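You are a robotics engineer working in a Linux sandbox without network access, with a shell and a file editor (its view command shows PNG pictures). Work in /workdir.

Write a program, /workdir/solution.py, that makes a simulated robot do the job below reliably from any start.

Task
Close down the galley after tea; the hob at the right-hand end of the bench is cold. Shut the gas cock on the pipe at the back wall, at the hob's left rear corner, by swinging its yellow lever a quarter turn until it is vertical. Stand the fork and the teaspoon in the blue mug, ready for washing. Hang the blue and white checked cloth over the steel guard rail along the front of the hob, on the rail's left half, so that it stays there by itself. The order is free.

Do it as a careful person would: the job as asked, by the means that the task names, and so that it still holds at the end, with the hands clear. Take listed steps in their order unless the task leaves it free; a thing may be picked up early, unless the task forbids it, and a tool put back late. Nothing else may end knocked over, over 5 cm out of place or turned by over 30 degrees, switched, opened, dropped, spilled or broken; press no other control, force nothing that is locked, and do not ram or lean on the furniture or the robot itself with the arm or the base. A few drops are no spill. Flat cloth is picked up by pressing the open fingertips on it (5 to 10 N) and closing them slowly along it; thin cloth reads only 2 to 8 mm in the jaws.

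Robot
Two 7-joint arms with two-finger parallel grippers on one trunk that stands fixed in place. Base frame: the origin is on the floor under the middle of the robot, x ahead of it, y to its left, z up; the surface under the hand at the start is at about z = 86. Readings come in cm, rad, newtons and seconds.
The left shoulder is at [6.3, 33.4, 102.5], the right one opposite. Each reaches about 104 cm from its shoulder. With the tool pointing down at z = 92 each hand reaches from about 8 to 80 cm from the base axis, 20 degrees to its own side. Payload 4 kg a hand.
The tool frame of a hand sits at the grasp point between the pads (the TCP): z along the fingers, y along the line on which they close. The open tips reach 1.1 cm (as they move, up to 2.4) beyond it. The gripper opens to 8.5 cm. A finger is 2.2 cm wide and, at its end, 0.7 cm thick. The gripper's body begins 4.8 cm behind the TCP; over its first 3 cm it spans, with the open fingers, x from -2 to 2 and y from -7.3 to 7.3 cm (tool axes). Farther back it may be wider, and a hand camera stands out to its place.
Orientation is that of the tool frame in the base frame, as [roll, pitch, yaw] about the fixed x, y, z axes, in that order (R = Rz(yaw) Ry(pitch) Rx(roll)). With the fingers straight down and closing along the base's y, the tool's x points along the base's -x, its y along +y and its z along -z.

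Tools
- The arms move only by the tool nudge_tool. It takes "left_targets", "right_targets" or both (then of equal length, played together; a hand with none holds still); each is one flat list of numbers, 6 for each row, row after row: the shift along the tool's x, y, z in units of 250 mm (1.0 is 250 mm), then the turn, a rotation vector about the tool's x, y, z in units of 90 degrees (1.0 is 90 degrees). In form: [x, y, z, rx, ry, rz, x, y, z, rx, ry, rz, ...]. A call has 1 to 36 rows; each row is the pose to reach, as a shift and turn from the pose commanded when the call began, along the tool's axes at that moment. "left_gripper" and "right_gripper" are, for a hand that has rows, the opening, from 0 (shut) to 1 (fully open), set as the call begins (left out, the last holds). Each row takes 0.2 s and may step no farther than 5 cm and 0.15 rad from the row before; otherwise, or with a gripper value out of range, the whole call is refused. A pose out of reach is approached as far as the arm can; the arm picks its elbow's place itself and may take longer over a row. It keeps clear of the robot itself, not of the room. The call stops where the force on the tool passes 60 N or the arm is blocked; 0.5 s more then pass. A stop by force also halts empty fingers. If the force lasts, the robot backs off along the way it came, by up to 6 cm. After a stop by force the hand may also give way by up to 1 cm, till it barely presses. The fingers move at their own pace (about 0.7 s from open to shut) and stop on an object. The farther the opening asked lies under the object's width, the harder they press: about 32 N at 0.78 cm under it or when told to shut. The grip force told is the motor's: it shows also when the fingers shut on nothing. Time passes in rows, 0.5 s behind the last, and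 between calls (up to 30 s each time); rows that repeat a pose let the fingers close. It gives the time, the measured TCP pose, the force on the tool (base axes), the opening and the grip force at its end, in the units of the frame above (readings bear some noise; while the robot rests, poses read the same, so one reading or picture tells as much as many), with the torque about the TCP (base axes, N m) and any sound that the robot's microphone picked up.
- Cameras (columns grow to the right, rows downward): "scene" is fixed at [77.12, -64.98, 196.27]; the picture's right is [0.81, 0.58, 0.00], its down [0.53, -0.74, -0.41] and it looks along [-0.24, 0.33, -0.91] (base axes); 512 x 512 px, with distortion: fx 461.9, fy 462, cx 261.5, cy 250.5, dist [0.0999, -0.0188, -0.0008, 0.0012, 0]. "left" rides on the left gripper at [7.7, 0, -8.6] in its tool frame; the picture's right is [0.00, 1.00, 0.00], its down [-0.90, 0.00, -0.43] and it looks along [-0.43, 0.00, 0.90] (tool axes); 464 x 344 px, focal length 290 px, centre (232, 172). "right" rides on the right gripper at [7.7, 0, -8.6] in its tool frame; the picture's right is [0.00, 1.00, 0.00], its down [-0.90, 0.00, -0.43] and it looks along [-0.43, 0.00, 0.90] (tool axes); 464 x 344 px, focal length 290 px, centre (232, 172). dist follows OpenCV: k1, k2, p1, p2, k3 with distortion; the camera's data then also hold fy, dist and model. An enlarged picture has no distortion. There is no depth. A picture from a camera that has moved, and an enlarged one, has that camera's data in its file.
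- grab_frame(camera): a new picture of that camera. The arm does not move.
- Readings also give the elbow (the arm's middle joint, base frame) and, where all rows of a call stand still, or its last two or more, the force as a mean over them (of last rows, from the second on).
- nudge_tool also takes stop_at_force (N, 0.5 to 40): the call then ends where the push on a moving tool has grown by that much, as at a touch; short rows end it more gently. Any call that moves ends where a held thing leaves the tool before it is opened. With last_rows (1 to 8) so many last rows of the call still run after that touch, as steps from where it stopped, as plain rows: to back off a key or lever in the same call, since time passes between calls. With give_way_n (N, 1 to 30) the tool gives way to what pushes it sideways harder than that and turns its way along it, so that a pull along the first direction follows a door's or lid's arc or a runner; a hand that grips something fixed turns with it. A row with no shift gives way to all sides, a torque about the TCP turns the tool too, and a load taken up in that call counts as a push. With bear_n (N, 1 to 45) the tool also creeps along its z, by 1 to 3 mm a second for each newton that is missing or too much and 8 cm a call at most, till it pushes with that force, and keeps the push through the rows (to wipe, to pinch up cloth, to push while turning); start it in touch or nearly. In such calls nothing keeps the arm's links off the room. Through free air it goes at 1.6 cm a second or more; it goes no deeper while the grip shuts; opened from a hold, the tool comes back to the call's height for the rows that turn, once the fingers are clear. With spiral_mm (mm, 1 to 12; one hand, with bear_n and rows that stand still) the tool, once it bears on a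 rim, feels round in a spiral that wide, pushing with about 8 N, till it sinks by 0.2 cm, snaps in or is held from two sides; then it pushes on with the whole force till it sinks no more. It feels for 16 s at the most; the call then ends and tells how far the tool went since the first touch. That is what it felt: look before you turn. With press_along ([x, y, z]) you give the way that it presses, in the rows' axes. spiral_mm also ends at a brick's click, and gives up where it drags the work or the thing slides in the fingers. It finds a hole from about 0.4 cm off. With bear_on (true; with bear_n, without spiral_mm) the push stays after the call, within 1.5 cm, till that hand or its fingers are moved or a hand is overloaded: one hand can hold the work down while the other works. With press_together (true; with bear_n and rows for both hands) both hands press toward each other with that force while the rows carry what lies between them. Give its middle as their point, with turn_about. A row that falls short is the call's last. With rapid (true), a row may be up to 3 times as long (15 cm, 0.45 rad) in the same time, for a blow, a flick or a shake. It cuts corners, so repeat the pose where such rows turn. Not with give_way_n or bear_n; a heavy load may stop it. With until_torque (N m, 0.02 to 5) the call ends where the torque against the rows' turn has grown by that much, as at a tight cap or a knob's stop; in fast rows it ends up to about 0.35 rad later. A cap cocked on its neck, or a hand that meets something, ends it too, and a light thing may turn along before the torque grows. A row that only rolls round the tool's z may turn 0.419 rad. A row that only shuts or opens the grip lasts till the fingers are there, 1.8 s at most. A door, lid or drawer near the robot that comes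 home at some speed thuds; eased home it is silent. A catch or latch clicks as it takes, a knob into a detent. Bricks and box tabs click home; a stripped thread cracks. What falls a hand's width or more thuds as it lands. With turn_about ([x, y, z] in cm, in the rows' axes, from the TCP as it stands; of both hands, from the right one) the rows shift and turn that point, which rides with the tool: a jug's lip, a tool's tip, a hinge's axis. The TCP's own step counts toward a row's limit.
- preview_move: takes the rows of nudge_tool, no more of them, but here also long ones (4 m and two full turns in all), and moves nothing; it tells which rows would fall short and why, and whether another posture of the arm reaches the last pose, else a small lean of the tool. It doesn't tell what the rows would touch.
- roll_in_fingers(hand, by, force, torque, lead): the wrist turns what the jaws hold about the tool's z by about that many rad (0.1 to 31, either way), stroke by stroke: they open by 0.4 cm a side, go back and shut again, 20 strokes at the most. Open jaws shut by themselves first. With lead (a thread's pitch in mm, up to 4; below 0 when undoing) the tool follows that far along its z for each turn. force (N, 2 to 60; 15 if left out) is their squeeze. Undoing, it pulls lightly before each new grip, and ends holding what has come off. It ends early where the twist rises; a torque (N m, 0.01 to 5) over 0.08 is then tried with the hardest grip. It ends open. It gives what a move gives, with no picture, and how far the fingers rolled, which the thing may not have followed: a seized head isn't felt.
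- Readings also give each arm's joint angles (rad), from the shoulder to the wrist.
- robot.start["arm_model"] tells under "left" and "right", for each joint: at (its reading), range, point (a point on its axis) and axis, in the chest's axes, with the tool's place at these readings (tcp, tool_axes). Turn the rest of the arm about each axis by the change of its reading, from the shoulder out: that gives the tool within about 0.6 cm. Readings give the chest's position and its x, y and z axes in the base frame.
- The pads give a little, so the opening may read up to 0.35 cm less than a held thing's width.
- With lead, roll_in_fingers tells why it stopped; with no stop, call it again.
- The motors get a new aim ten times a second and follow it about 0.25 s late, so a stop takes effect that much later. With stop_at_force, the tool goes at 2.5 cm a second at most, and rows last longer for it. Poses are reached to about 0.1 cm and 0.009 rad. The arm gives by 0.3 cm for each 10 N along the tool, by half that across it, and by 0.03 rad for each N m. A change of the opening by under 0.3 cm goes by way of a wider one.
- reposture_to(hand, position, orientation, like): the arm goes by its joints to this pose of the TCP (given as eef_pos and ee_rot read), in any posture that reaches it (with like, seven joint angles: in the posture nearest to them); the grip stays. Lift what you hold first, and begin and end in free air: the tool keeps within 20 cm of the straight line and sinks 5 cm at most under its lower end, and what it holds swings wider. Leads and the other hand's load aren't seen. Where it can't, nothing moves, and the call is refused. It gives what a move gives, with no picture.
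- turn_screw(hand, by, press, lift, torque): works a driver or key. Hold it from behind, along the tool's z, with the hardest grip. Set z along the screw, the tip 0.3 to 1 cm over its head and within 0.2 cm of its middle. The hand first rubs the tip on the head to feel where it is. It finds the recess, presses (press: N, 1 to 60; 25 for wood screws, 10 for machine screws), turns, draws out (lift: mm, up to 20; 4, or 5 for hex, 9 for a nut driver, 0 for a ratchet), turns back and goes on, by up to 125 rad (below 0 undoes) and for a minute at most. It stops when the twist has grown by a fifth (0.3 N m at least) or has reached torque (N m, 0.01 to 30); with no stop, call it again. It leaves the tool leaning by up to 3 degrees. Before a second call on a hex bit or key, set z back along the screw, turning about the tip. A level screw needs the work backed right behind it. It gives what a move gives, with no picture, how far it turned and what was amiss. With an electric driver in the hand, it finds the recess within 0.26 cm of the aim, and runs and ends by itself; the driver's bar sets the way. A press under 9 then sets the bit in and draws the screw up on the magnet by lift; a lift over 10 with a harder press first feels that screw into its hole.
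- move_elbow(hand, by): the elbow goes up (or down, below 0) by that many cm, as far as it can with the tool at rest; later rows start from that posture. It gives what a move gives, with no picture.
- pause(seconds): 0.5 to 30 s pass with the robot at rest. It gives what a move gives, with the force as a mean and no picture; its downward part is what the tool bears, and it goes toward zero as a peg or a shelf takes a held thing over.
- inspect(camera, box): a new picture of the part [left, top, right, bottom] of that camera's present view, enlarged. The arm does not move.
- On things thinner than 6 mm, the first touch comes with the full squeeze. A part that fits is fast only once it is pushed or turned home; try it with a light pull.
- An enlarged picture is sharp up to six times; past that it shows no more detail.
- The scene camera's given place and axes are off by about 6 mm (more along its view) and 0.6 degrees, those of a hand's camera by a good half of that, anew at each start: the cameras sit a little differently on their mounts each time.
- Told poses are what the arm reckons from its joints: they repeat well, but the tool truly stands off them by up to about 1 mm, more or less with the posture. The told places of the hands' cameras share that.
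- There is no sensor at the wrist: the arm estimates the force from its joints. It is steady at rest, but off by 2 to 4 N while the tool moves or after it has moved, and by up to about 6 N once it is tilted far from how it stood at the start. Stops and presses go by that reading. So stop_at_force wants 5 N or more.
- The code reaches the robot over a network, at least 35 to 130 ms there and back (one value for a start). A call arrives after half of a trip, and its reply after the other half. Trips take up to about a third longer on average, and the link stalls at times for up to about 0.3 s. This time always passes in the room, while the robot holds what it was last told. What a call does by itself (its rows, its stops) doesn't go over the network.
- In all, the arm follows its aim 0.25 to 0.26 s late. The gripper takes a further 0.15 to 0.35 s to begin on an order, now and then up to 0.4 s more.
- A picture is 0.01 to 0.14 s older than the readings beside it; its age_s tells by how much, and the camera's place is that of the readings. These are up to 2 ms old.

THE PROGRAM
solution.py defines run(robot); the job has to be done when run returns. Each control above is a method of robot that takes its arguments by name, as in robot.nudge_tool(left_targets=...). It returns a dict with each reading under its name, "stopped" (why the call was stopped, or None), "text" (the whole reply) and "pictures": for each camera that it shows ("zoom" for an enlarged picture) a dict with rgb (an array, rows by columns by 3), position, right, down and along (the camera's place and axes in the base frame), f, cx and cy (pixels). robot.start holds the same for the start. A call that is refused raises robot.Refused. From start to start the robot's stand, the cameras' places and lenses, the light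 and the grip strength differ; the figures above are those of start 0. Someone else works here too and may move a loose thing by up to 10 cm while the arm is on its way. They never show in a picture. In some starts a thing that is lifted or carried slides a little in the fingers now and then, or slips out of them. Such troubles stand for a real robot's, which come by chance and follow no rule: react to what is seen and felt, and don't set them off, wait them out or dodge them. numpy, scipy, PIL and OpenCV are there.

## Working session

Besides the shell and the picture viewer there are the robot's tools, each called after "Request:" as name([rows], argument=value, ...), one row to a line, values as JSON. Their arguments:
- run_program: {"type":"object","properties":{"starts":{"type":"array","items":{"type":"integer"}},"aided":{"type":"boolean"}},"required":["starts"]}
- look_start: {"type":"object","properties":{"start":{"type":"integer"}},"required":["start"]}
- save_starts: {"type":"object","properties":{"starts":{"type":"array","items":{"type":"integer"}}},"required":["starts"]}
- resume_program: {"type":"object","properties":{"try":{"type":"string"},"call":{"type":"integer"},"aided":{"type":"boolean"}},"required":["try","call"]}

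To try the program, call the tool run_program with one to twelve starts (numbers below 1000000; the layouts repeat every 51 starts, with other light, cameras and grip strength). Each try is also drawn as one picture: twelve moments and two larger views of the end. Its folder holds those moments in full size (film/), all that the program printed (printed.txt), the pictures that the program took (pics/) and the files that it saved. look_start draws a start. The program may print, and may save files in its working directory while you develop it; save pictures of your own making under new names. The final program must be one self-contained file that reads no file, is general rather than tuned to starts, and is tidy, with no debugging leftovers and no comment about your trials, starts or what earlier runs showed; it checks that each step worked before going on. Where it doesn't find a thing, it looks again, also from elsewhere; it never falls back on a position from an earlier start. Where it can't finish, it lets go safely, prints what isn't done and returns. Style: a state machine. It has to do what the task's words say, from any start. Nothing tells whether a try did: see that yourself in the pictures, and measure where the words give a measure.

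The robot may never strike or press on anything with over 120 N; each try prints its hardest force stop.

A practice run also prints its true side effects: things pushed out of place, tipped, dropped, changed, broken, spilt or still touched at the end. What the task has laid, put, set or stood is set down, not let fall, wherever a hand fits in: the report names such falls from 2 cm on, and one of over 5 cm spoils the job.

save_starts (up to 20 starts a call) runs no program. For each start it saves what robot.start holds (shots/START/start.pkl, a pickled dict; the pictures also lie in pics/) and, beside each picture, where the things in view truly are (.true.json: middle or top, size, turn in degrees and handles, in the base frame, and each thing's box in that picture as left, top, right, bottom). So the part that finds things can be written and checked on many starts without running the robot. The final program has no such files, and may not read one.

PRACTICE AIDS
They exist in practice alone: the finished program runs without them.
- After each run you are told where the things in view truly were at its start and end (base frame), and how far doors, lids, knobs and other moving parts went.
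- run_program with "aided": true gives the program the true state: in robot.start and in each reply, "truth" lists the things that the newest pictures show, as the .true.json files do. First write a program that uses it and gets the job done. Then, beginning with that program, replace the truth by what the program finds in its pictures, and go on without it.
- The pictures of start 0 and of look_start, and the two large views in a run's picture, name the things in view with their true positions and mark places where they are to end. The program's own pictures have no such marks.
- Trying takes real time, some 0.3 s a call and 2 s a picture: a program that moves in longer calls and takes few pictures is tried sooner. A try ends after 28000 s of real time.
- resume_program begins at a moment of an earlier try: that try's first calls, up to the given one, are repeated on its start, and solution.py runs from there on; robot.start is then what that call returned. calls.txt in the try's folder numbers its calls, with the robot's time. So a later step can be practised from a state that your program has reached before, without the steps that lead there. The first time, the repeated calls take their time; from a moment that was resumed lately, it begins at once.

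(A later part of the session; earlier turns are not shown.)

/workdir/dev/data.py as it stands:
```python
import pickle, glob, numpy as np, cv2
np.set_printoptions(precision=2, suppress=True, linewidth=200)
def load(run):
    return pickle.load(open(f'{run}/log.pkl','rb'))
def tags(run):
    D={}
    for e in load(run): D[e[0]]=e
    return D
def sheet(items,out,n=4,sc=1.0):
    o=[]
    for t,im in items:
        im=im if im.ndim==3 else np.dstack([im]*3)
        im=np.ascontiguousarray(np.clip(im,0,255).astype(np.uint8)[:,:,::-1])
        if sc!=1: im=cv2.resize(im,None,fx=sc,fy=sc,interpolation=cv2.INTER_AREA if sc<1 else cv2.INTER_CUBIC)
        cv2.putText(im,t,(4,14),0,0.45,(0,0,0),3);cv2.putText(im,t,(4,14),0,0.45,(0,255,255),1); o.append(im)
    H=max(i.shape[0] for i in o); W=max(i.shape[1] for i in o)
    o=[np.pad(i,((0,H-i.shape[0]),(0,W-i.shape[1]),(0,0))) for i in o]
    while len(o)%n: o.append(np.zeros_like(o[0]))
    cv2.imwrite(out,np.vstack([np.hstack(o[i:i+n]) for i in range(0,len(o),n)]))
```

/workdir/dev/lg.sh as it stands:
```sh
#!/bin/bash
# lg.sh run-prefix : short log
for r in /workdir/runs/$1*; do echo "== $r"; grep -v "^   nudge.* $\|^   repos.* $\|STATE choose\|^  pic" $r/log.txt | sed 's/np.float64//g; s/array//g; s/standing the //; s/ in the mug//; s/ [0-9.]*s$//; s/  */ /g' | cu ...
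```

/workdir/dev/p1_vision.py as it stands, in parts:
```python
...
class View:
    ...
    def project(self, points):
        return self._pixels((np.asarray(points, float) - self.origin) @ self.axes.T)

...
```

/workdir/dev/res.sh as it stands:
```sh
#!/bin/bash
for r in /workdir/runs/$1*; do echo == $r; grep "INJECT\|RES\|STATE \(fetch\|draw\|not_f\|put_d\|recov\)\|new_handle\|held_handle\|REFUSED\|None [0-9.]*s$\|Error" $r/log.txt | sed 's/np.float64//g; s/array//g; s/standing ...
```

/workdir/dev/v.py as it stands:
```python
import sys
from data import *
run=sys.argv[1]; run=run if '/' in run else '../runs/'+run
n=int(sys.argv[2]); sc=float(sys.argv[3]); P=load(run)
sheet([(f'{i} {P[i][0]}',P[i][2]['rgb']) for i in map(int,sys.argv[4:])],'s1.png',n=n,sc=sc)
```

Request:
run_program(starts=[206,207,208,209])

```text
start 206: the program ran to its end; ended at 274 s after 142 calls; force stops 0; side effects: none; picture: runs/026_start206/film.png
truly, at the start (base frame, cm): gas cock middle [94.4, -39.8, 105.0], turned to 90.0 degrees (shut 0.0, open 90.0); fork middle [63.0, -15.0, 87.1], turned -90.0 degrees; mug blue top [84.0, -19.0, 86.4], turned -90.0 degrees; teaspoon middle [31.0, -40.0, 86.7], turned -90.0 degrees; dish cloth middle [40.0, -12.9, 86.2], its own corners [[28.4, -0.9, 86.3], [28.2, -24.6, 86.1], [51.9, -24.3, 86.1], [51.9, -2.0, 86.1]], 97% lying open; cereal bowl middle [62.0, 8.5, 89.4], turned -90.0 degrees; kitchen scale tare button middle [54.4, 26.5, 87.9], slid to -0.0 (shut 0.0, open 0.2)
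truly, at the end (base frame, cm): gas cock middle [94.4, -37.0, 107.7], turned to -0.0 degrees (shut 0.0, open 90.0); fork middle [86.8, -16.9, 93.6], turned -142.0 degrees; teaspoon middle [85.8, -18.8, 91.8], turned -149.0 degrees; dish cloth middle [38.1, -43.5, 90.9], its own corners [[34.1, -38.7, 86.1], [33.0, -46.4, 86.3], [39.8, -50.2, 87.1], [41.5, -48.1, 87.9]], 25% lying open; cereal bowl middle [62.0, 8.5, 89.4], turned -90.0 degrees; kitchen scale tare button middle [54.4, 26.5, 87.9], slid to -0.0 (shut 0.0, open 0.2); funnel middle [81.5, 12.0, 92.2], turned -90.0 degrees; milk pan middle [52.5, -68.2, 95.7], turned 180.0 degrees; kitchen scale middle [63.0, 32.0, 86.9], turned -90.0 degrees; spray bottle trigger middle [91.7, 4.4, 108.5], turned to -0.0 degrees (shut 0.0, open 20.0); flask cup middle [94.0, 12.0, 109.2], turned -90.0 degrees; lid middle [94.0, 21.5, 107.0], turned -90.0 degrees; vacuum flask middle [94.0, 12.0, 98.6], turned -90.0 degrees; spray bottle middle [93.0, 1.0, 99.5], turned -70.0 degrees; measuring jug middle [43.0, 43.5, 93.2], turned -90.0 degrees
truly, parts that move: gas cock turns from 0 (shut) to 90 (open) degrees: 90 at the start, -0 to 90 on the way, -0 at the end; kitchen scale tare button slides from 0 (shut) to 2 (open) mm: -0 at the start, -0 to -0 on the way, -0 at the end; hob back right knob turns from 0 (shut) to 160 (open) degrees: 0 at the start, 0 to 0 on the way, 0 at the end; hob front left knob turns from 0 (shut) to 160 (open) degrees: 0 at the start, 0 to 0 on the way, 0 at the end; hob back left knob turns from 0 (shut) to 160 (open) degrees: 0 at the start, 0 to 0 on the way, 0 at the end; galley light switch turns from 0 (shut) to 40 (open) degrees: 0 at the start, 0 to 0 on the way, 0 at the end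; water pump switch turns from 0 (shut) to 40 (open) degrees: 40 at the start, 40 to 40 on the way, 40 at the end; spray bottle trigger turns from 0 (shut) to 20 (open) degrees: -0 at the start, -0 to -0 on the way, -0 at the end
Done: shutting the gas cock
Done: standing the fork in the mug
Done: standing the teaspoon in the mug
Done: hanging the cloth over the rail

start 207: the program ran to its end; ended at 301 s after 165 calls; force stops 0; side effects: none; picture: runs/026_start207/film.png
truly, at the start (base frame, cm): gas cock middle [94.4, -44.8, 105.0], turned to 90.0 degrees (shut 0.0, open 90.0); fork middle [63.0, -20.0, 87.1], turned -90.0 degrees; mug blue top [84.0, -24.0, 86.4], turned -90.0 degrees; teaspoon middle [31.0, -45.0, 86.7], turned -90.0 degrees; dish cloth middle [40.0, -17.9, 86.2], its own corners [[28.4, -5.9, 86.3], [28.2, -29.6, 86.1], [51.9, -29.3, 86.1], [51.9, -7.0, 86.1]], 97% lying open; cereal bowl middle [62.0, 3.5, 89.4], turned -90.0 degrees; kitchen scale tare button middle [54.4, 21.5, 87.9], slid to -0.0 (shut 0.0, open 0.2)
truly, at the end (base frame, cm): gas cock middle [94.4, -42.0, 107.7], turned to -0.0 degrees (shut 0.0, open 90.0); fork middle [87.1, -22.8, 93.8], turned -158.0 degrees; mug blue top [84.1, -24.4, 86.4], turned -94.0 degrees; teaspoon middle [86.5, -24.7, 92.1], turned -146.0 degrees; dish cloth middle [37.6, -48.0, 91.1], its own corners [[34.0, -46.1, 86.1], [31.4, -50.5, 86.2], [37.1, -52.6, 89.7], [37.8, -45.0, 88.6]], 24% lying open; cereal bowl middle [62.0, 3.5, 89.4], turned -90.0 degrees; funnel middle [81.5, 7.0, 92.2], turned -90.0 degrees; spray bottle trigger middle [91.7, -0.6, 108.5], turned to -0.0 degrees (shut 0.0, open 20.0); milk pan middle [52.5, -73.2, 95.7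], turned 180.0 degrees; kitchen scale middle [63.0, 27.0, 86.9], turned -90.0 degrees; flask cup middle [94.0, 7.0, 109.2], turned -90.0 degrees; lid middle [94.0, 16.5, 107.0], turned -90.0 degrees; spray bottle middle [93.0, -4.0, 99.5], turned -70.0 degrees; vacuum flask middle [94.0, 7.0, 98.6], turned -90.0 degrees; measuring jug middle [43.0, 38.5, 93.2], turned -90.0 degrees
truly, parts that move: gas cock turns from 0 (shut) to 90 (open) degrees: 90 at the start, -0 to 90 on the way, -0 at the end; kitchen scale tare button slides from 0 (shut) to 2 (open) mm: -0 at the start, -0 to -0 on the way, -0 at the end; hob front left knob turns from 0 (shut) to 160 (open) degrees: 0 at the start, 0 to 0 on the way, 0 at the end; galley light switch turns from 0 (shut) to 40 (open) degrees: 0 at the start, 0 to 0 on the way, 0 at the end; water pump switch turns from 0 (shut) to 40 (open) degrees: 40 at the start, 40 to 40 on the way, 40 at the end; dial turns from 0 (shut) to 355 (open) degrees: 0 at the start, 0 to 0 on the way, 0 at the end; spray bottle trigger turns from 0 (shut) to 20 (open) degrees: -0 at the start, -0 to -0 on the way, -0 at the end
Done: shutting the gas cock
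Done: standing the fork in the mug
Done: standing the teaspoon in the mug
Done: hanging the cloth over the rail

start 208: the program ran to its end; ended at 436 s after 236 calls; force stops 0; side effects: none; picture: runs/026_start208/film.png
truly, at the start (base frame, cm): gas cock middle [94.4, -34.7, 105.0], turned to 90.0 degrees (shut 0.0, open 90.0); fork middle [63.0, -10.0, 87.1], turned -90.0 degrees; mug blue top [84.0, -14.0, 86.4], turned -90.0 degrees; teaspoon middle [31.0, -35.0, 86.7], turned -90.0 degrees; dish cloth middle [40.0, -7.9, 86.2], its own corners [[28.4, 4.1, 86.3], [28.2, -19.6, 86.1], [51.9, -19.3, 86.1], [51.9, 3.0, 86.1]], 97% lying open; cereal bowl middle [62.0, 13.5, 89.4], turned -90.0 degrees
truly, at the end (base frame, cm): gas cock middle [94.4, -32.0, 107.7], turned to -0.0 degrees (shut 0.0, open 90.0); fork middle [86.6, -11.8, 93.6], turned -137.0 degrees; mug blue top [84.2, -13.9, 86.4], turned -90.0 degrees; teaspoon middle [85.9, -13.7, 91.9], turned -140.0 degrees; dish cloth middle [38.0, -38.2, 91.0], its own corners [[34.1, -36.1, 86.1], [32.6, -41.0, 86.2], [43.2, -40.7, 88.0], [42.0, -44.0, 88.6]], 27% lying open; cereal bowl middle [62.0, 13.5, 89.4], turned -90.0 degrees; funnel middle [81.5, 17.0, 92.2], turned -90.0 degrees; milk pan middle [52.5, -63.2, 95.7], turned -180.0 degrees; spray bottle trigger middle [91.7, 9.4, 108.5], turned to -0.0 degrees (shut 0.0, open 20.0); kitchen scale middle [63.0, 37.0, 86.9], turned -90.0 degrees; flask cup middle [94.0, 17.0, 109.2], turned -90.0 degrees; lid middle [94.0, 26.5, 107.0], turned -90.0 degrees; vacuum flask middle [94.0, 17.0, 98.6], turned -90.0 degrees; spray bottle middle [93.0, 6.0, 99.5], turned -70.0 degrees; measuring jug middle [43.0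, 48.5, 93.2], turned -90.0 degrees
truly, parts that move: gas cock turns from 0 (shut) to 90 (open) degrees: 90 at the start, -0 to 90 on the way, -0 at the end; kitchen scale tare button slides from 0 (shut) to 2 (open) mm: -0 at the start, -0 to -0 on the way, -0 at the end; hob front left knob turns from 0 (shut) to 160 (open) degrees: 0 at the start, 0 to 0 on the way, 0 at the end; galley light switch turns from 0 (shut) to 40 (open) degrees: 0 at the start, 0 to 0 on the way, 0 at the end; water pump switch turns from 0 (shut) to 40 (open) degrees: 40 at the start, 40 to 40 on the way, 40 at the end; dial turns from 0 (shut) to 355 (open) degrees: 0 at the start, 0 to 0 on the way, 0 at the end; spray bottle trigger turns from 0 (shut) to 20 (open) degrees: -0 at the start, -0 to -0 on the way, -0 at the end
Done: shutting the gas cock
Done: standing the fork in the mug
Done: standing the teaspoon in the mug
Done: hanging the cloth over the rail

start 209: the program ran to its end; ended at 270 s after 142 calls; force stops 0; side effects: none; picture: runs/026_start209/film.png
truly, at the start (base frame, cm): gas cock middle [94.4, -39.8, 105.0], turned to 90.0 degrees (shut 0.0, open 90.0); fork middle [63.0, -15.0, 87.1], turned -90.0 degrees; mug blue top [84.0, -19.0, 86.4], turned -90.0 degrees; teaspoon middle [31.0, -40.0, 86.7], turned -90.0 degrees; dish cloth middle [40.0, -12.9, 86.2], its own corners [[28.4, -0.9, 86.3], [28.2, -24.6, 86.1], [51.9, -24.3, 86.1], [51.9, -2.0, 86.1]], 97% lying open; cereal bowl middle [62.0, 8.5, 89.4], turned -90.0 degrees; kitchen scale tare button middle [54.4, 26.5, 87.9], slid to -0.0 (shut 0.0, open 0.2)
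truly, at the end (base frame, cm): gas cock middle [94.4, -37.0, 107.7], turned to -0.0 degrees (shut 0.0, open 90.0); fork middle [85.9, -17.7, 93.7], turned -148.0 degrees; teaspoon middle [84.6, -19.3, 91.7], turned -154.0 degrees; dish cloth middle [37.5, -43.1, 91.0], its own corners [[33.4, -42.6, 86.3], [31.6, -47.5, 86.1], [38.4, -48.9, 88.3], [37.8, -41.0, 87.2]], 23% lying open; cereal bowl middle [62.0, 8.5, 89.4], turned -90.0 degrees; funnel middle [81.5, 12.0, 92.2], turned -90.0 degrees; milk pan middle [52.5, -68.2, 95.7], turned 180.0 degrees; kitchen scale middle [63.0, 32.0, 86.9], turned -90.0 degrees; spray bottle trigger middle [91.7, 4.4, 108.5], turned to -0.0 degrees (shut 0.0, open 20.0); flask cup middle [94.0, 12.0, 109.2], turned -90.0 degrees; lid middle [94.0, 21.5, 107.0], turned -90.0 degrees; spray bottle middle [93.0, 1.0, 99.5], turned -70.0 degrees; vacuum flask middle [94.0, 12.0, 98.6], turned -90.0 degrees; measuring jug middle [43.0, 43.5, 93.2], turned -90.0 degrees
truly, parts that move: gas cock turns from 0 (shut) to 90 (open) degrees: 90 at the start, -0 to 90 on the way, -0 at the end; kitchen scale tare button slides from 0 (shut) to 2 (open) mm: -0 at the start, -0 to -0 on the way, -0 at the end; hob back right knob turns from 0 (shut) to 160 (open) degrees: 0 at the start, 0 to 0 on the way, 0 at the end; hob front left knob turns from 0 (shut) to 160 (open) degrees: 0 at the start, 0 to 0 on the way, 0 at the end; galley light switch turns from 0 (shut) to 40 (open) degrees: 0 at the start, 0 to 0 on the way, 0 at the end; water pump switch turns from 0 (shut) to 40 (open) degrees: 40 at the start, 40 to 40 on the way, 40 at the end; spray bottle trigger turns from 0 (shut) to 20 (open) degrees: -0 at the start, -0 to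 -0 on the way, -0 at the end; dial turns from 0 (shut) to 355 (open) degrees: 0 at the start, 0 to 0 on the way, 0 at the end
Done: shutting the gas cock
Done: standing the fork in the mug
Done: standing the teaspoon in the mug
Done: hanging the cloth over the rail
```

```bash
cd /workdir; dev/res.sh 026; dev/lg.sh 026_start208 | sed -n 1,200p
```

```text
== /workdir/runs/026_start206
 held_handle (2.0, 6.50); new_handle 0.22; held_handle (-9.0, 6.10); new_handle 0.25; REFUSED reposture_to it found no way there; nothing moved;
== /workdir/runs/026_start207
 held_handle (-5.0, 6.20); new_handle 0.16; retrace_handle None;recover;draw_piece; held_handle (-8.0, 6.40); new_handle 0.23; REFUSED reposture_to it found no way there; nothing moved;
== /workdir/runs/026_start208
 held_handle (-3.0, 5.20); new_handle 0.03;draw_piece;fetch_piece;put_down;recover; held_handle (-5.0, 6.00); new_handle 0.23; retrace_handle None;recover;draw_piece; held_handle (-8.0, 5.80); new_handle 0.28; REFUSED reposture_to it found no way there; nothing moved;
== /workdir/runs/026_start209
 held_handle (-5.0, 6.00); new_handle 0.23; held_handle (-9.0, 6.00); new_handle 0.28; REFUSED reposture_to it found no way there; nothing moved;
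== /workdir/runs/026_start208
STATE survey t None call None 
 find_rail Rail(left=([ 38.34, -27.09, 94.12]), right=([ 38.23, -74.59, 94.12]))
STATE find_cock t 35.7 call 11 
 find_lever (([ 95.32, -30.82, 104.87]), ([ 93.73, -38.5 , 105.61]), (1.39))
 find_lever (([ 94.41, -30.53, 105.17]), ([ 94.03, -38.57, 105.32]), (1.42))
STATE swing_lever t 52.9 call 20 
 nudge r [93.51, -33.68, 110.68] o 0.0 F [-2.0, -5.5, -0.9] el 129.0 {'stop_at_force': 9} stopped in row 6 (right hand): TOUCH
 find_lever (([ 94.23, -31.67, 104.05]), ([ 93.84, -31.55, 112.3 ]), (1.7))
STATE leave_cock t 68.7 call 30 
STATE find_piece t 71.5 call 31 fork
 find_mug Mug(rim=([ 84.31, -14.94, 92.77]), radius=(4.6004942785328415))
 find_mug Mug(rim=([ 83.81, -14.32, 93.26]), radius=(4.470649836240529))
 find_cutlery [(([63.33, -0.59]), 270, (19.3))]
STATE hover_over_piece t 102.4 call 42 
 find_cutlery [(([63.19, -0.44]), 270, (18.1))]
STATE grasp_piece t 105.2 call 44 
 retrace_handle (([63.19, 0.42]), (270.3))
 find_checks (1, ([ 49.27, -10.64]), ([ 49.27, -10.64]))
 nudge r [63.29, -5.6, 88.17] o 3.36 F [-0.2, -0.1, -0.8] el 128.01 {'stop_at_force': 7} stopped in row 12 (right hand): TOUCH
 retrace_handle (([63.29, 0.42]), (270.3))
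STATE carry_piece t 123.5 call 53 
STATE aim_piece t 127.4 call 55 
 find_mug Mug(rim=([ 83.82, -14.3 , 93.26]), radius=(4.470649836240529))
 find_mug Mug(rim=([ 83.87, -14.26, 93.26]), radius=(4.470649836240529))
 held_handle (-3.0, 5.200000000000004)
STATE stand_piece t 133.1 call 60 
 find_mug Mug(rim=([ 83.89, -14.27, 93.26]), radius=(4.470649836240529))
STATE check_piece t 141.7 call 66 
 new_handle 0.03820456936955452
STATE find_piece t 144.6 call 68 fork
 find_cutlery []
 find_cutlery []
 find_cutlery []
 find_cutlery []
 find_cutlery [(([ 70.89, -20.93]), 30, (19.1))]
STATE hover_over_piece t 164.9 call 80 
 find_cutlery [(([ 88.43, -11.51]), 208, (20.9))]
 find_cutlery [(([ 86.28, -12.82]), 207, (18.7))]
 find_cutlery [(([ 87.36, -12.14]), 207, (20.0))]
STATE draw_piece t 173.0 call 86 
 nudge r [75.96, -20.36, 88.38] o 0.0 F [-0.8, -1.1, 1.1] el 129.09 {'stop_at_force': 7} stopped in row 12 (right hand): TOUCH
STATE hover_over_piece t 194.1 call 93 
 find_cutlery [(([80.45, -7.5 ]), 231, (19.1))]
 find_cutlery [(([80.45, -7.42]), 231, (19.1))]
STATE grasp_piece t 202.7 call 97 
 retrace_handle (([80.38, -7.35]), (231.1))
 find_checks (1, ([ 82.79, -12.55]), ([ 82.79, -12.55]))
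 nudge r [75.52, -12.94, 88.61] o 3.36 F [-0.9, -0.2, 0.5] el 126.79 {'stop_at_force': 7} stopped in row 11 (right hand): TOUCH
 retrace_handle (([80.38, -7.35]), (231.1))
STATE fetch_piece t 219.2 call 106 
STATE put_down t 222.5 call 107 
STATE recover t 226.4 call 109 
STATE find_piece t 229.5 call 111 fork
 find_cutlery [(([66.81, -4.72]), 230, (19.4))]
STATE hover_over_piece t 236.0 call 115 
 find_cutlery [(([66.76, -4.27]), 231, (14.9))]
STATE grasp_piece t 240.8 call 117 
 retrace_handle (([66.74, -4.66]), (229.6))
 find_checks 0
 nudge r [62.83, -9.26, 88.2] o 3.41 F [-1.2, -0.5, 2.0] el 129.8 {'stop_at_force': 7} stopped in row 11 (right hand): TOUCH
 retrace_handle (([66.58, -4.53]), (229.6))
STATE carry_piece t 255.3 call 126 
STATE aim_piece t 258.2 call 128 
 find_mug Mug(rim=([ 83.82, -14.25, 93.26]), radius=(4.470649836240529))
 find_mug Mug(rim=([ 83.87, -14.23, 93.26]), radius=(4.470649836240529))
 held_handle (-5.0, 6.000000000000004)
STATE stand_piece t 263.1 call 133 
 find_mug Mug(rim=([ 83.92, -14.27, 93.26]), radius=(4.470649836240529))
STATE check_piece t 271.7 call 139 
 new_handle 0.23215365409851074
 find_cutlery []
STATE find_piece t 279.6 call 145 teaspoon
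 find_cutlery []
 find_cutlery [(([ 31.02, -27.96]), 270, (13.7))]
STATE hover_over_piece t 293.6 call 151 
 find_cutlery [(([ 30.99, -27.83]), 270, (14.0))]
STATE grasp_piece t 296.1 call 153 
 retrace_handle None
STATE recover t 303.0 call 157 
STATE find_piece t 306.0 call 159 teaspoon
 find_cutlery [(([ 34.11, -35.97]), 275, (13.7))]
STATE hover_over_piece t 310.0 call 163 
 find_cutlery [(([ 34.07, -35.81]), 275, (14.0))]
STATE draw_piece t 312.8 call 165 
 nudge r [36.57, -44.17, 88.52] o 0.0 F [-0.7, -1.4, 0.5] el 144.0 {'stop_at_force': 7} stopped in row 13 (right hand): TOUCH
STATE hover_over_piece t 332.8 call 172 
 find_cutlery [(([ 30.71, -36.23]), 282, (13.8))]
STATE grasp_piece t 338.1 call 174 
 retrace_handle (([ 30.71, -36.23]), (282.3))
 find_checks 0
 nudge r [31.66, -42.19, 88.55] o 3.43 F [-0.5, -0.8, 0.8] el 144.29 {'stop_at_force': 7} stopped in row 9 (right hand): TOUCH
 retrace_handle (([ 30.71, -36.23]), (282.3))
STATE carry_piece t 352.1 call 183 
STATE aim_piece t 359.7 call 187 
 find_mug Mug(rim=([ 83.95, -14.27, 93.26]), radius=(4.470649836240529))
 find_mug Mug(rim=([ 84.04, -14.28, 93.26]), radius=(4.470649836240529))
 held_handle (-8.0, 5.800000000000004)
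STATE stand_piece t 364.5 call 192 
 find_mug Mug(rim=([ 84.21, -14.52, 93.26]), radius=(4.470649836240529))
STATE check_piece t 372.7 call 198 
 new_handle 0.2873777747154236
 find_cutlery []
STATE find_cloth t 380.4 call 204 
 find_checks (64, ([ 28.88, -17.48]), ([50.08, 3.32]))
 find_checks (64, ([ 28.82, -17.52]), ([49.82, 3.28]))
STATE pinch_cloth t 387.9 call 210 
 find_checks (22, ([ 37.39, -16.91]), ([49.79, 2.49]))
 nudge r [48.9, -7.13, 87.93] o 5.95 F [-0.6, 0.0, 1.3] el 136.8 {'stop_at_force': 7} stopped in row 14 (right hand): TOUCH
STATE carry_cloth t 405.4 call 219 
 REFUSED reposture_to it found no way there; nothing moved
 hanging_length 19.400000000000006
STATE drape_cloth t 415.6 call 225 
STATE check_cloth t 431.1 call 230 
 find_checks (11, ([ 33.64, -44.88]), ([ 43.24, -34.48]))
 find_checks (14, ([ 32.94, -44.15]), ([ 43.54, -33.75]))
 cloth_over_rail 0.273145516250426
STATE finish t 435.3 call 235 
```

View /workdir/runs/026_start208/film.png

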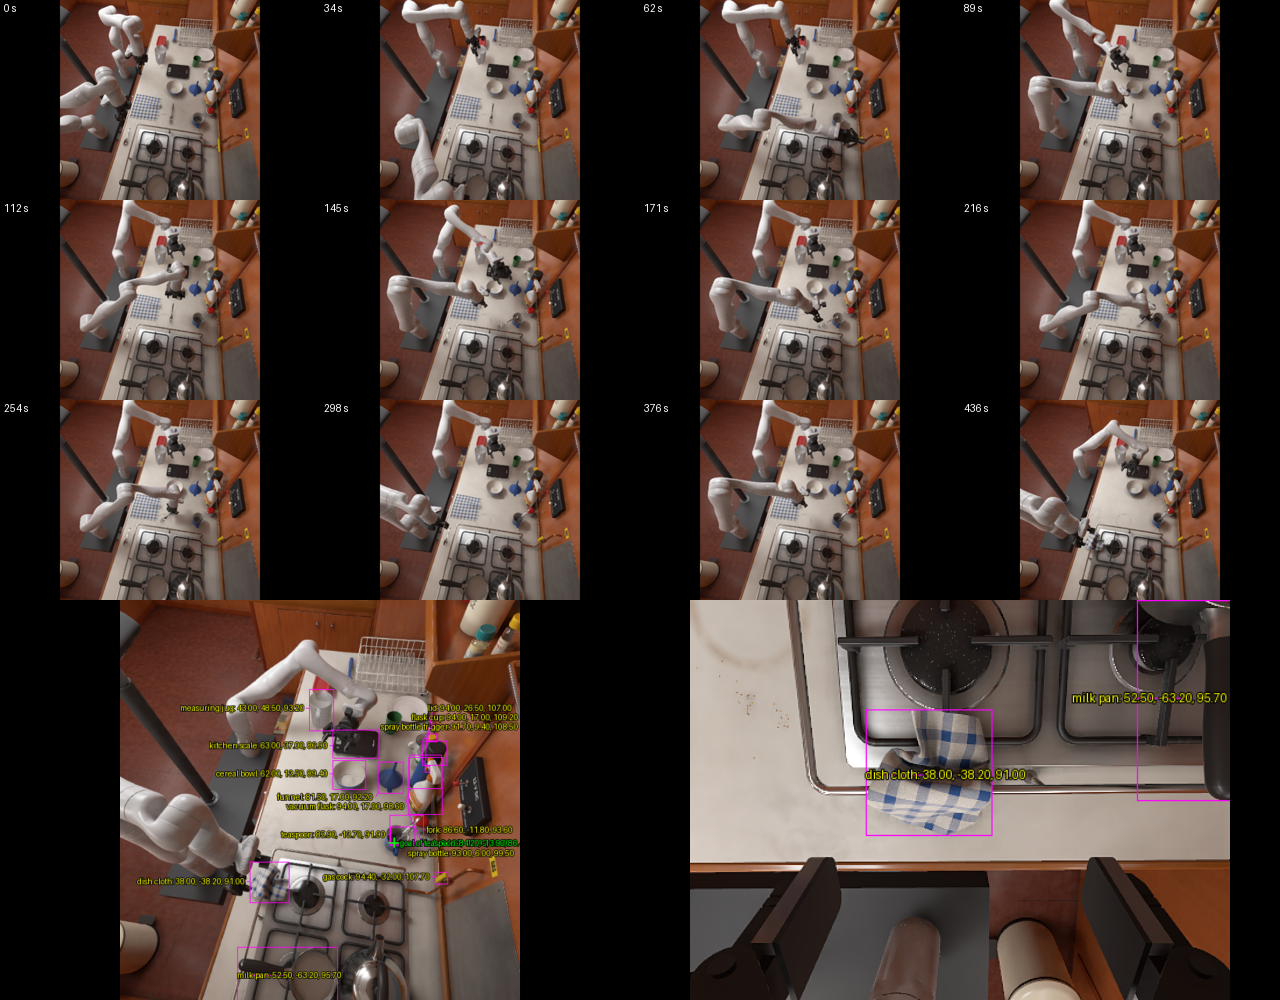

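```bash
cd /workdir; awk '/STATE grasp_piece t 105/,/STATE hover_over_piece t 164/' runs/026_start208/log.txt | cut -c1-170 | head -70
```

```text
STATE grasp_piece t 105.2 call 44 
   repos r [63.22, -5.56, 105.37] o 8.52 F [-0.3, -0.3, 0.1] el 128.47  
   nudge r [63.29, -5.62, 99.45] o 3.36 F [-0.6, -1.8, -0.4] el 129.6  
   nudge r [63.28, -5.56, 92.36] o 3.36 F [0.4, -0.7, -0.9] el 129.01 {'stop_at_force': 10} 
  pic 16 right
     retrace_handle (array([63.19,  0.42]), np.float64(270.3)) 0.0s
     find_checks (1, array([ 49.27, -10.64]), array([ 49.27, -10.64])) 0.0s
   nudge r [63.27, -5.58, 91.42] o 3.36 F [-0.6, 0.9, -0.8] el 128.79  
   nudge r [63.29, -5.6, 88.17] o 3.36 F [-0.2, -0.1, -0.8] el 128.01 {'stop_at_force': 7} stopped in row 12 (right hand): TOUCH
  pic 17 right
     retrace_handle (array([63.29,  0.42]), np.float64(270.3)) 0.0s
   nudge r [63.32, -5.56, 88.27] o 1.03 F [0.0, 0.8, 0.2] el 128.01  
   nudge r [63.25, -5.66, 92.16] o 1.03 F [-1.2, -0.4, -1.1] el 129.09  
STATE carry_piece t 123.5 call 53 
   nudge r [63.26, -5.61, 98.98] o 1.03 F [0.6, -0.6, -1.4] el 129.7  
   nudge r [55.35, -10.72, 103.96] o 1.03 F [0.0, 0.2, -0.4] el 142.0  
STATE aim_piece t 127.4 call 55 
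   nudge r [55.37, -10.7, 103.94] o 1.03 F [-0.3, -0.4, -0.5] el 141.9  
   nudge l [69.63, 4.76, 114.16] o 8.52 F [-1.7, -0.6, -4.1] el 139.01  
  pic 18 left
     find_mug Mug(rim=array([ 83.82, -14.3 ,  93.26]), radius=np.float64(4.470649836240529)) 0.0s
   nudge r [86.58, -12.27, 108.58] o 1.03 F [-1.8, -1.8, -1.2] el 132.71  
  pic 19 left
     find_mug Mug(rim=array([ 83.87, -14.26,  93.26]), radius=np.float64(4.470649836240529)) 0.0s
     held_handle (-3.0, 5.200000000000004) 0.0s
STATE stand_piece t 133.1 call 60 
   nudge r [86.68, -12.19, 103.54] o 1.03 F [-2.2, -0.8, 0.5] el 131.12  
  pic 20 left
     find_mug Mug(rim=array([ 83.89, -14.27,  93.26]), radius=np.float64(4.470649836240529)) 0.0s
   nudge r [86.76, -12.23, 99.77] o 1.03 F [-1.5, -0.7, -0.8] el 129.48 {'stop_at_force': 7} 
   nudge r [86.73, -12.18, 99.79] o 2.11 F [-2.2, -1.1, -0.3] el 129.51  
   nudge r [82.58, -15.05, 103.03] o 2.11 F [-1.2, -1.3, -1.1] el 133.18  
   nudge r [82.59, -15.08, 109.02] o 2.11 F [-1.7, -0.6, -1.9] el 135.5  
STATE check_piece t 141.7 call 66 
   nudge r [55.29, -10.62, 103.94] o 2.11 F [-0.9, -0.3, -1.4] el 142.0  
  pic 21 left
     new_handle 0.03820456936955452 0.0s
STATE choose t 144.6 call 68 
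STATE find_piece t 144.6 call 68 standing the fork in the mug
   nudge l [61.57, 26.82, 116.65] o 8.52 F [0.0, -0.5, -4.3] el 139.4  
   nudge r [55.32, -10.61, 103.96] o 8.52 F [-1.2, 0.1, -0.9] el 141.9  
   repos r [57.39, -10.1, 116.0] o 8.52 F [0.1, -0.7, -2.4] el 140.5  
  pic 22 right
     find_cutlery [] 1.2s
   nudge r [51.41, 1.94, 115.99] o 8.52 F [-1.2, -0.7, -0.2] el 139.29  
  pic 23 right
     find_cutlery [] 1.2s
   nudge r [63.44, -12.13, 115.99] o 8.52 F [-1.4, -0.3, -0.8] el 142.91  
  pic 24 right
     find_cutlery [] 1.1s
   nudge r [47.31, -21.99, 116.05] o 8.52 F [-0.5, -0.1, -0.7] el 143.69  
  pic 25 right
     find_cutlery [] 1.3s
   nudge r [69.31, -20.17, 116.03] o 8.52 F [-0.8, -0.2, -1.3] el 140.5  
  pic 26 right
     find_cutlery [(array([ 70.89, -20.93]), 30, np.float64(19.1))] 1.5s
STATE hover_over_piece t 164.9 call 80 
```

```bash
cd /workdir/dev; python3 v.py 026_start208 3 1.0 18 19 20 21 26 27
```

```text
(no output)
```

View /workdir/dev/s1.png

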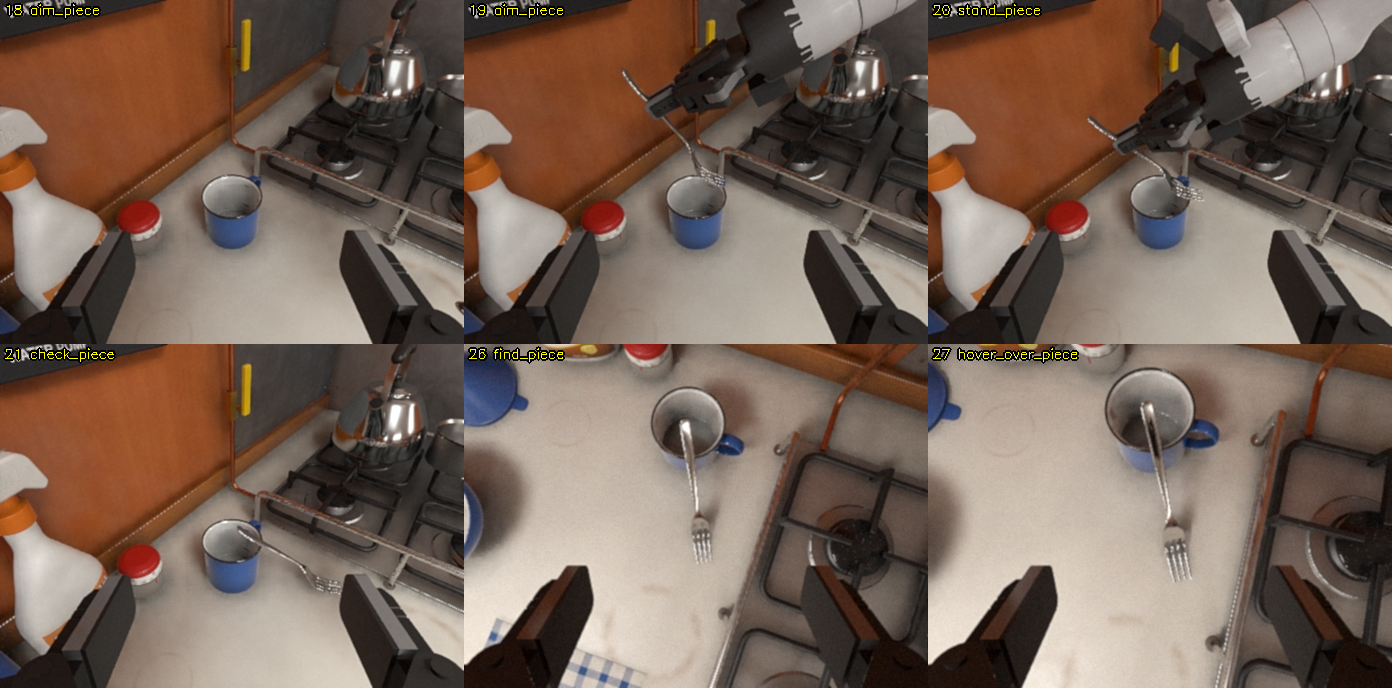

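```bash
cd /workdir/dev; cat data.py; cat > t_tip.py <<'EOF'
import sys, re
from data import *
ns={}; exec(open('p1_vision.py').read()+open('p2_arm.py').read(),ns)
View=ns['View']
tiles=[]
for run in sys.argv[1:]:
    P=load('../runs/'+run)
    for i,p in enumerate(P):
        if p[0]=='stand_piece':
            for j in (i-1,i):
                q=P[j]; v=View(q[2],q[3]); pos,R=q[4]
                img=np.array(q[2]['rgb']).copy(); s=5
                c=v.project(pos-9*R[:,0]+2*R[:,2]); x0,y0=int(c[0]-45),int(c[1]-45); x0=max(x0,0);y0=max(y0,0)
                t=cv2.resize(img[y0:y0+90,x0:x0+90],None,fx=s,fy=s,interpolation=cv2.INTER_CUBIC)
                for x in range(-15,-6):
                    for z in (-1,0,1,2,3):
                        u=(v.project(pos+x*R[:,0]+z*R[:,2])-(x0,y0))*s
                        col=(255,0,0) if (z==2 and x in(-13,-8)) else (0,255,0) if z==2 else (255,255,0)
                        cv2.circle(t,tuple(int(a) for a in u),2,col,-1)
                tiles.append((f'{run[-3:]} {j}',t))
sheet(tiles,'s1.png',n=4,sc=0.8)
EOF
python3 t_tip.py 026_start206 026_start208 026_start209
```

```text
import pickle, glob, numpy as np, cv2
np.set_printoptions(precision=2, suppress=True, linewidth=200)
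def load(run):
    return pickle.load(open(f'{run}/log.pkl','rb'))
def tags(run):
    D={}
    for e in load(run): D[e[0]]=e
    return D
def sheet(items,out,n=4,sc=1.0):
    o=[]
    for t,im in items:
        im=im if im.ndim==3 else np.dstack([im]*3)
        im=np.ascontiguousarray(np.clip(im,0,255).astype(np.uint8)[:,:,::-1])
        if sc!=1: im=cv2.resize(im,None,fx=sc,fy=sc,interpolation=cv2.INTER_AREA if sc<1 else cv2.INTER_CUBIC)
        cv2.putText(im,t,(4,14),0,0.45,(0,0,0),3);cv2.putText(im,t,(4,14),0,0.45,(0,255,255),1); o.append(im)
    H=max(i.shape[0] for i in o); W=max(i.shape[1] for i in o)
    o=[np.pad(i,((0,H-i.shape[0]),(0,W-i.shape[1]),(0,0))) for i in o]
    while len(o)%n: o.append(np.zeros_like(o[0]))
    cv2.imwrite(out,np.vstack([np.hstack(o[i:i+n]) for i in range(0,len(o),n)]))
```

View /workdir/dev/s1.png

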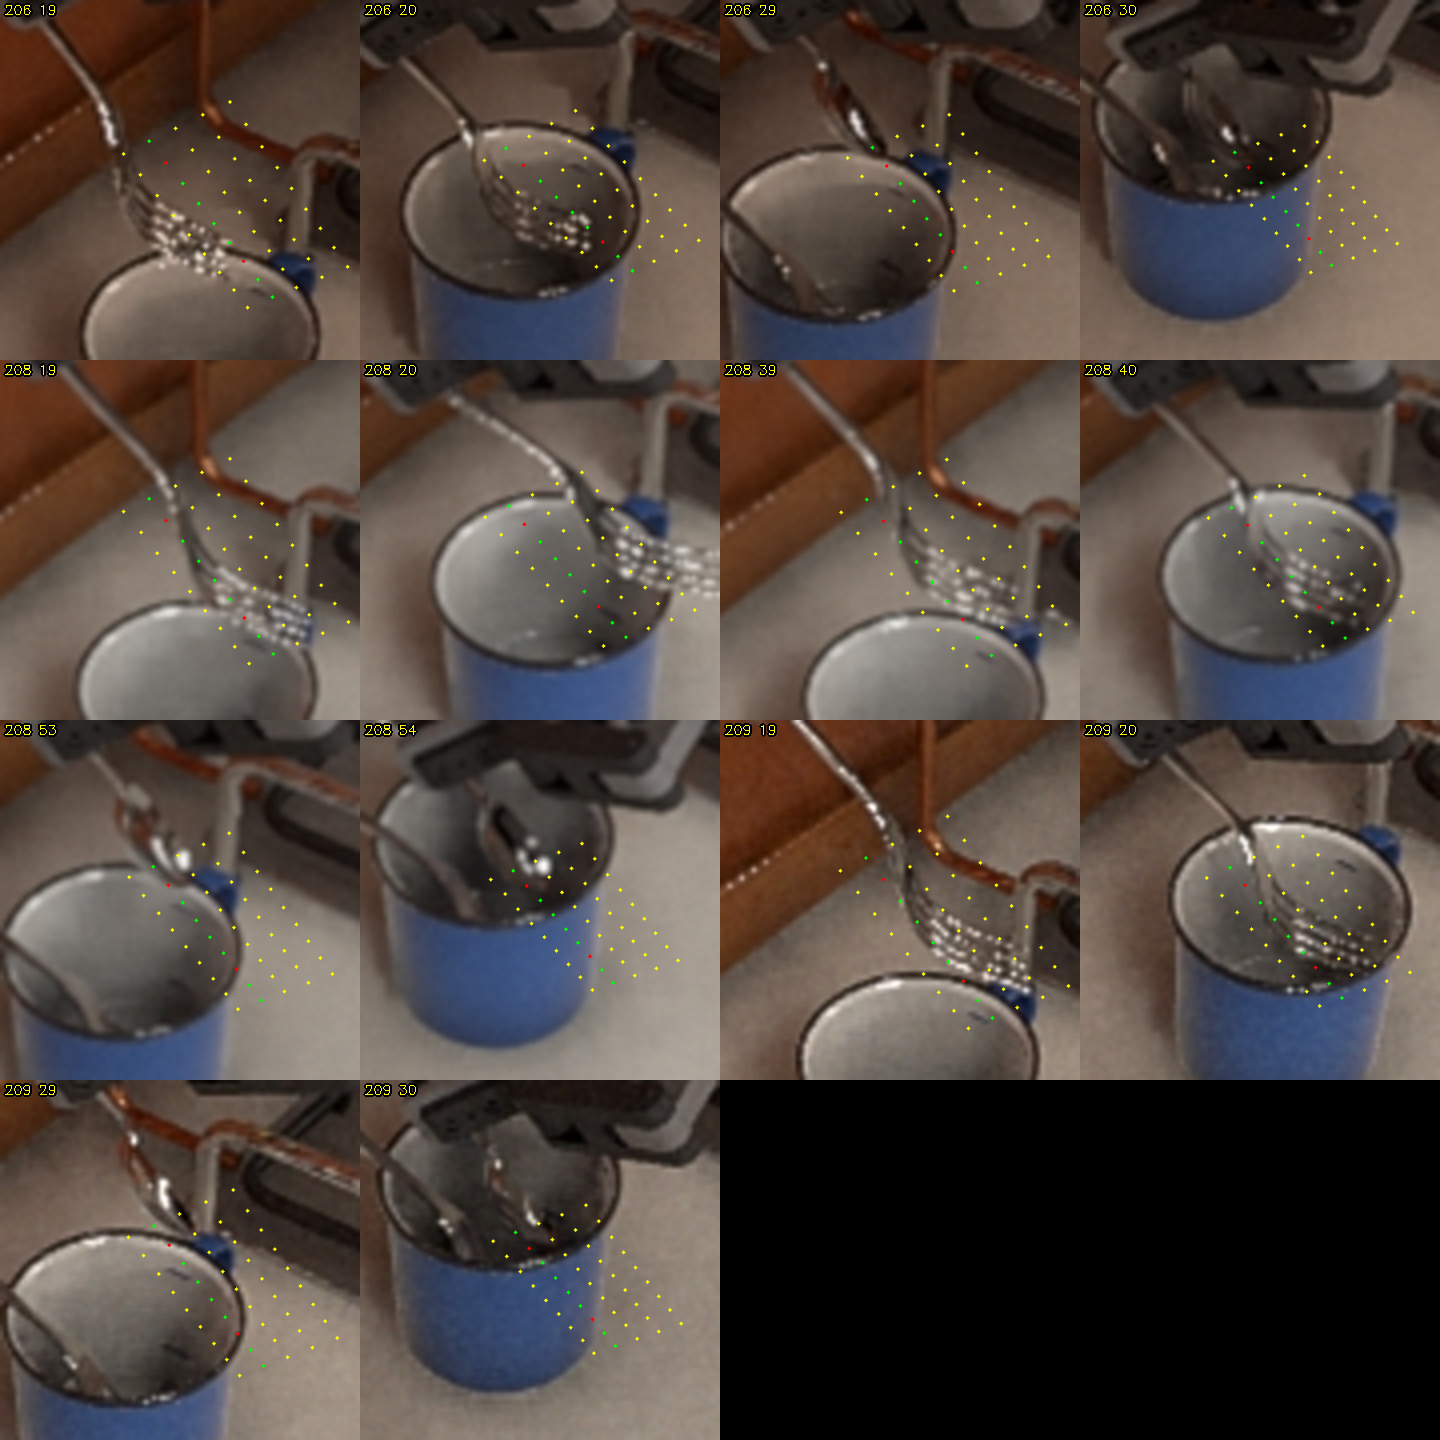

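```bash
cd /workdir/dev; cat > t_seat2.py <<'EOF'
import sys, re, glob
from data import *
ns={}; exec(open('p1_vision.py').read()+open('p2_arm.py').read(),ns)
View=ns['View']
for run in sorted(glob.glob('../runs/026*')+glob.glob('../runs/025*')+glob.glob('../runs/024*')):
    P=load(run); P=[p for p in P if p[1]=='left']
    for i,p in enumerate(P):
        if p[0]=='stand_piece':
            b=View(P[i-2][2],P[i-2][3]); out=[]
            L=19 if P[i-1][4][0][2]>106.5 else 13.8
            for j in (i-1,i):
                q=P[j]; v=View(q[2],q[3]); pos,R=q[4]
                s=ns['held_handle'](b,v,pos+2*R[:,2],R,6.0,L); out.append(s and (s[0],round(s[1],1)))
            print(run[8:],L,out,np.round(P[i-1][4][0],1))
EOF
python3 t_seat2.py
```

```text
025_start31 19 [(-4.0, 5.9), (-6.0, 6.0)] [ 87.1 -11.6 109.5]
025_start31 13.8 [(-9.0, 5.9), (0.0, 5.9)] [ 84.7 -13.3 104.3]
025_start34 13.8 [(-9.0, 6.3), (-6.0, 6.6)] [ 85.6 -14.1 104.6]
026_start206 19 [(2.0, 6.5), (2.0, 6.6)] [ 87.5 -17.4 108.8]
026_start206 13.8 [(-9.0, 6.1), (-14.0, 6.4)] [ 85.2 -19.1 104.2]
026_start207 19 [(-5.0, 6.2), (-6.0, 6.4)] [ 87.  -22.7 109.4]
026_start207 13.8 [(-8.0, 6.4), (-5.0, 6.6)] [ 84.6 -25.1 104.8]
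026_start208 19 [(-3.0, 5.2), (-16.0, 5.2)] [ 86.6 -12.3 108.6]
026_start208 19 [(-5.0, 6.0), (-6.0, 5.8)] [ 87.  -12.1 108.8]
026_start208 13.8 [(-8.0, 5.8), (0.0, 5.9)] [ 84.7 -13.8 104. ]
026_start209 19 [(-5.0, 6.0), (-7.0, 6.0)] [ 86.5 -17.3 109.8]
026_start209 13.8 [(-9.0, 6.0), (-11.0, 6.0)] [ 83.5 -19.3 105.5]
```

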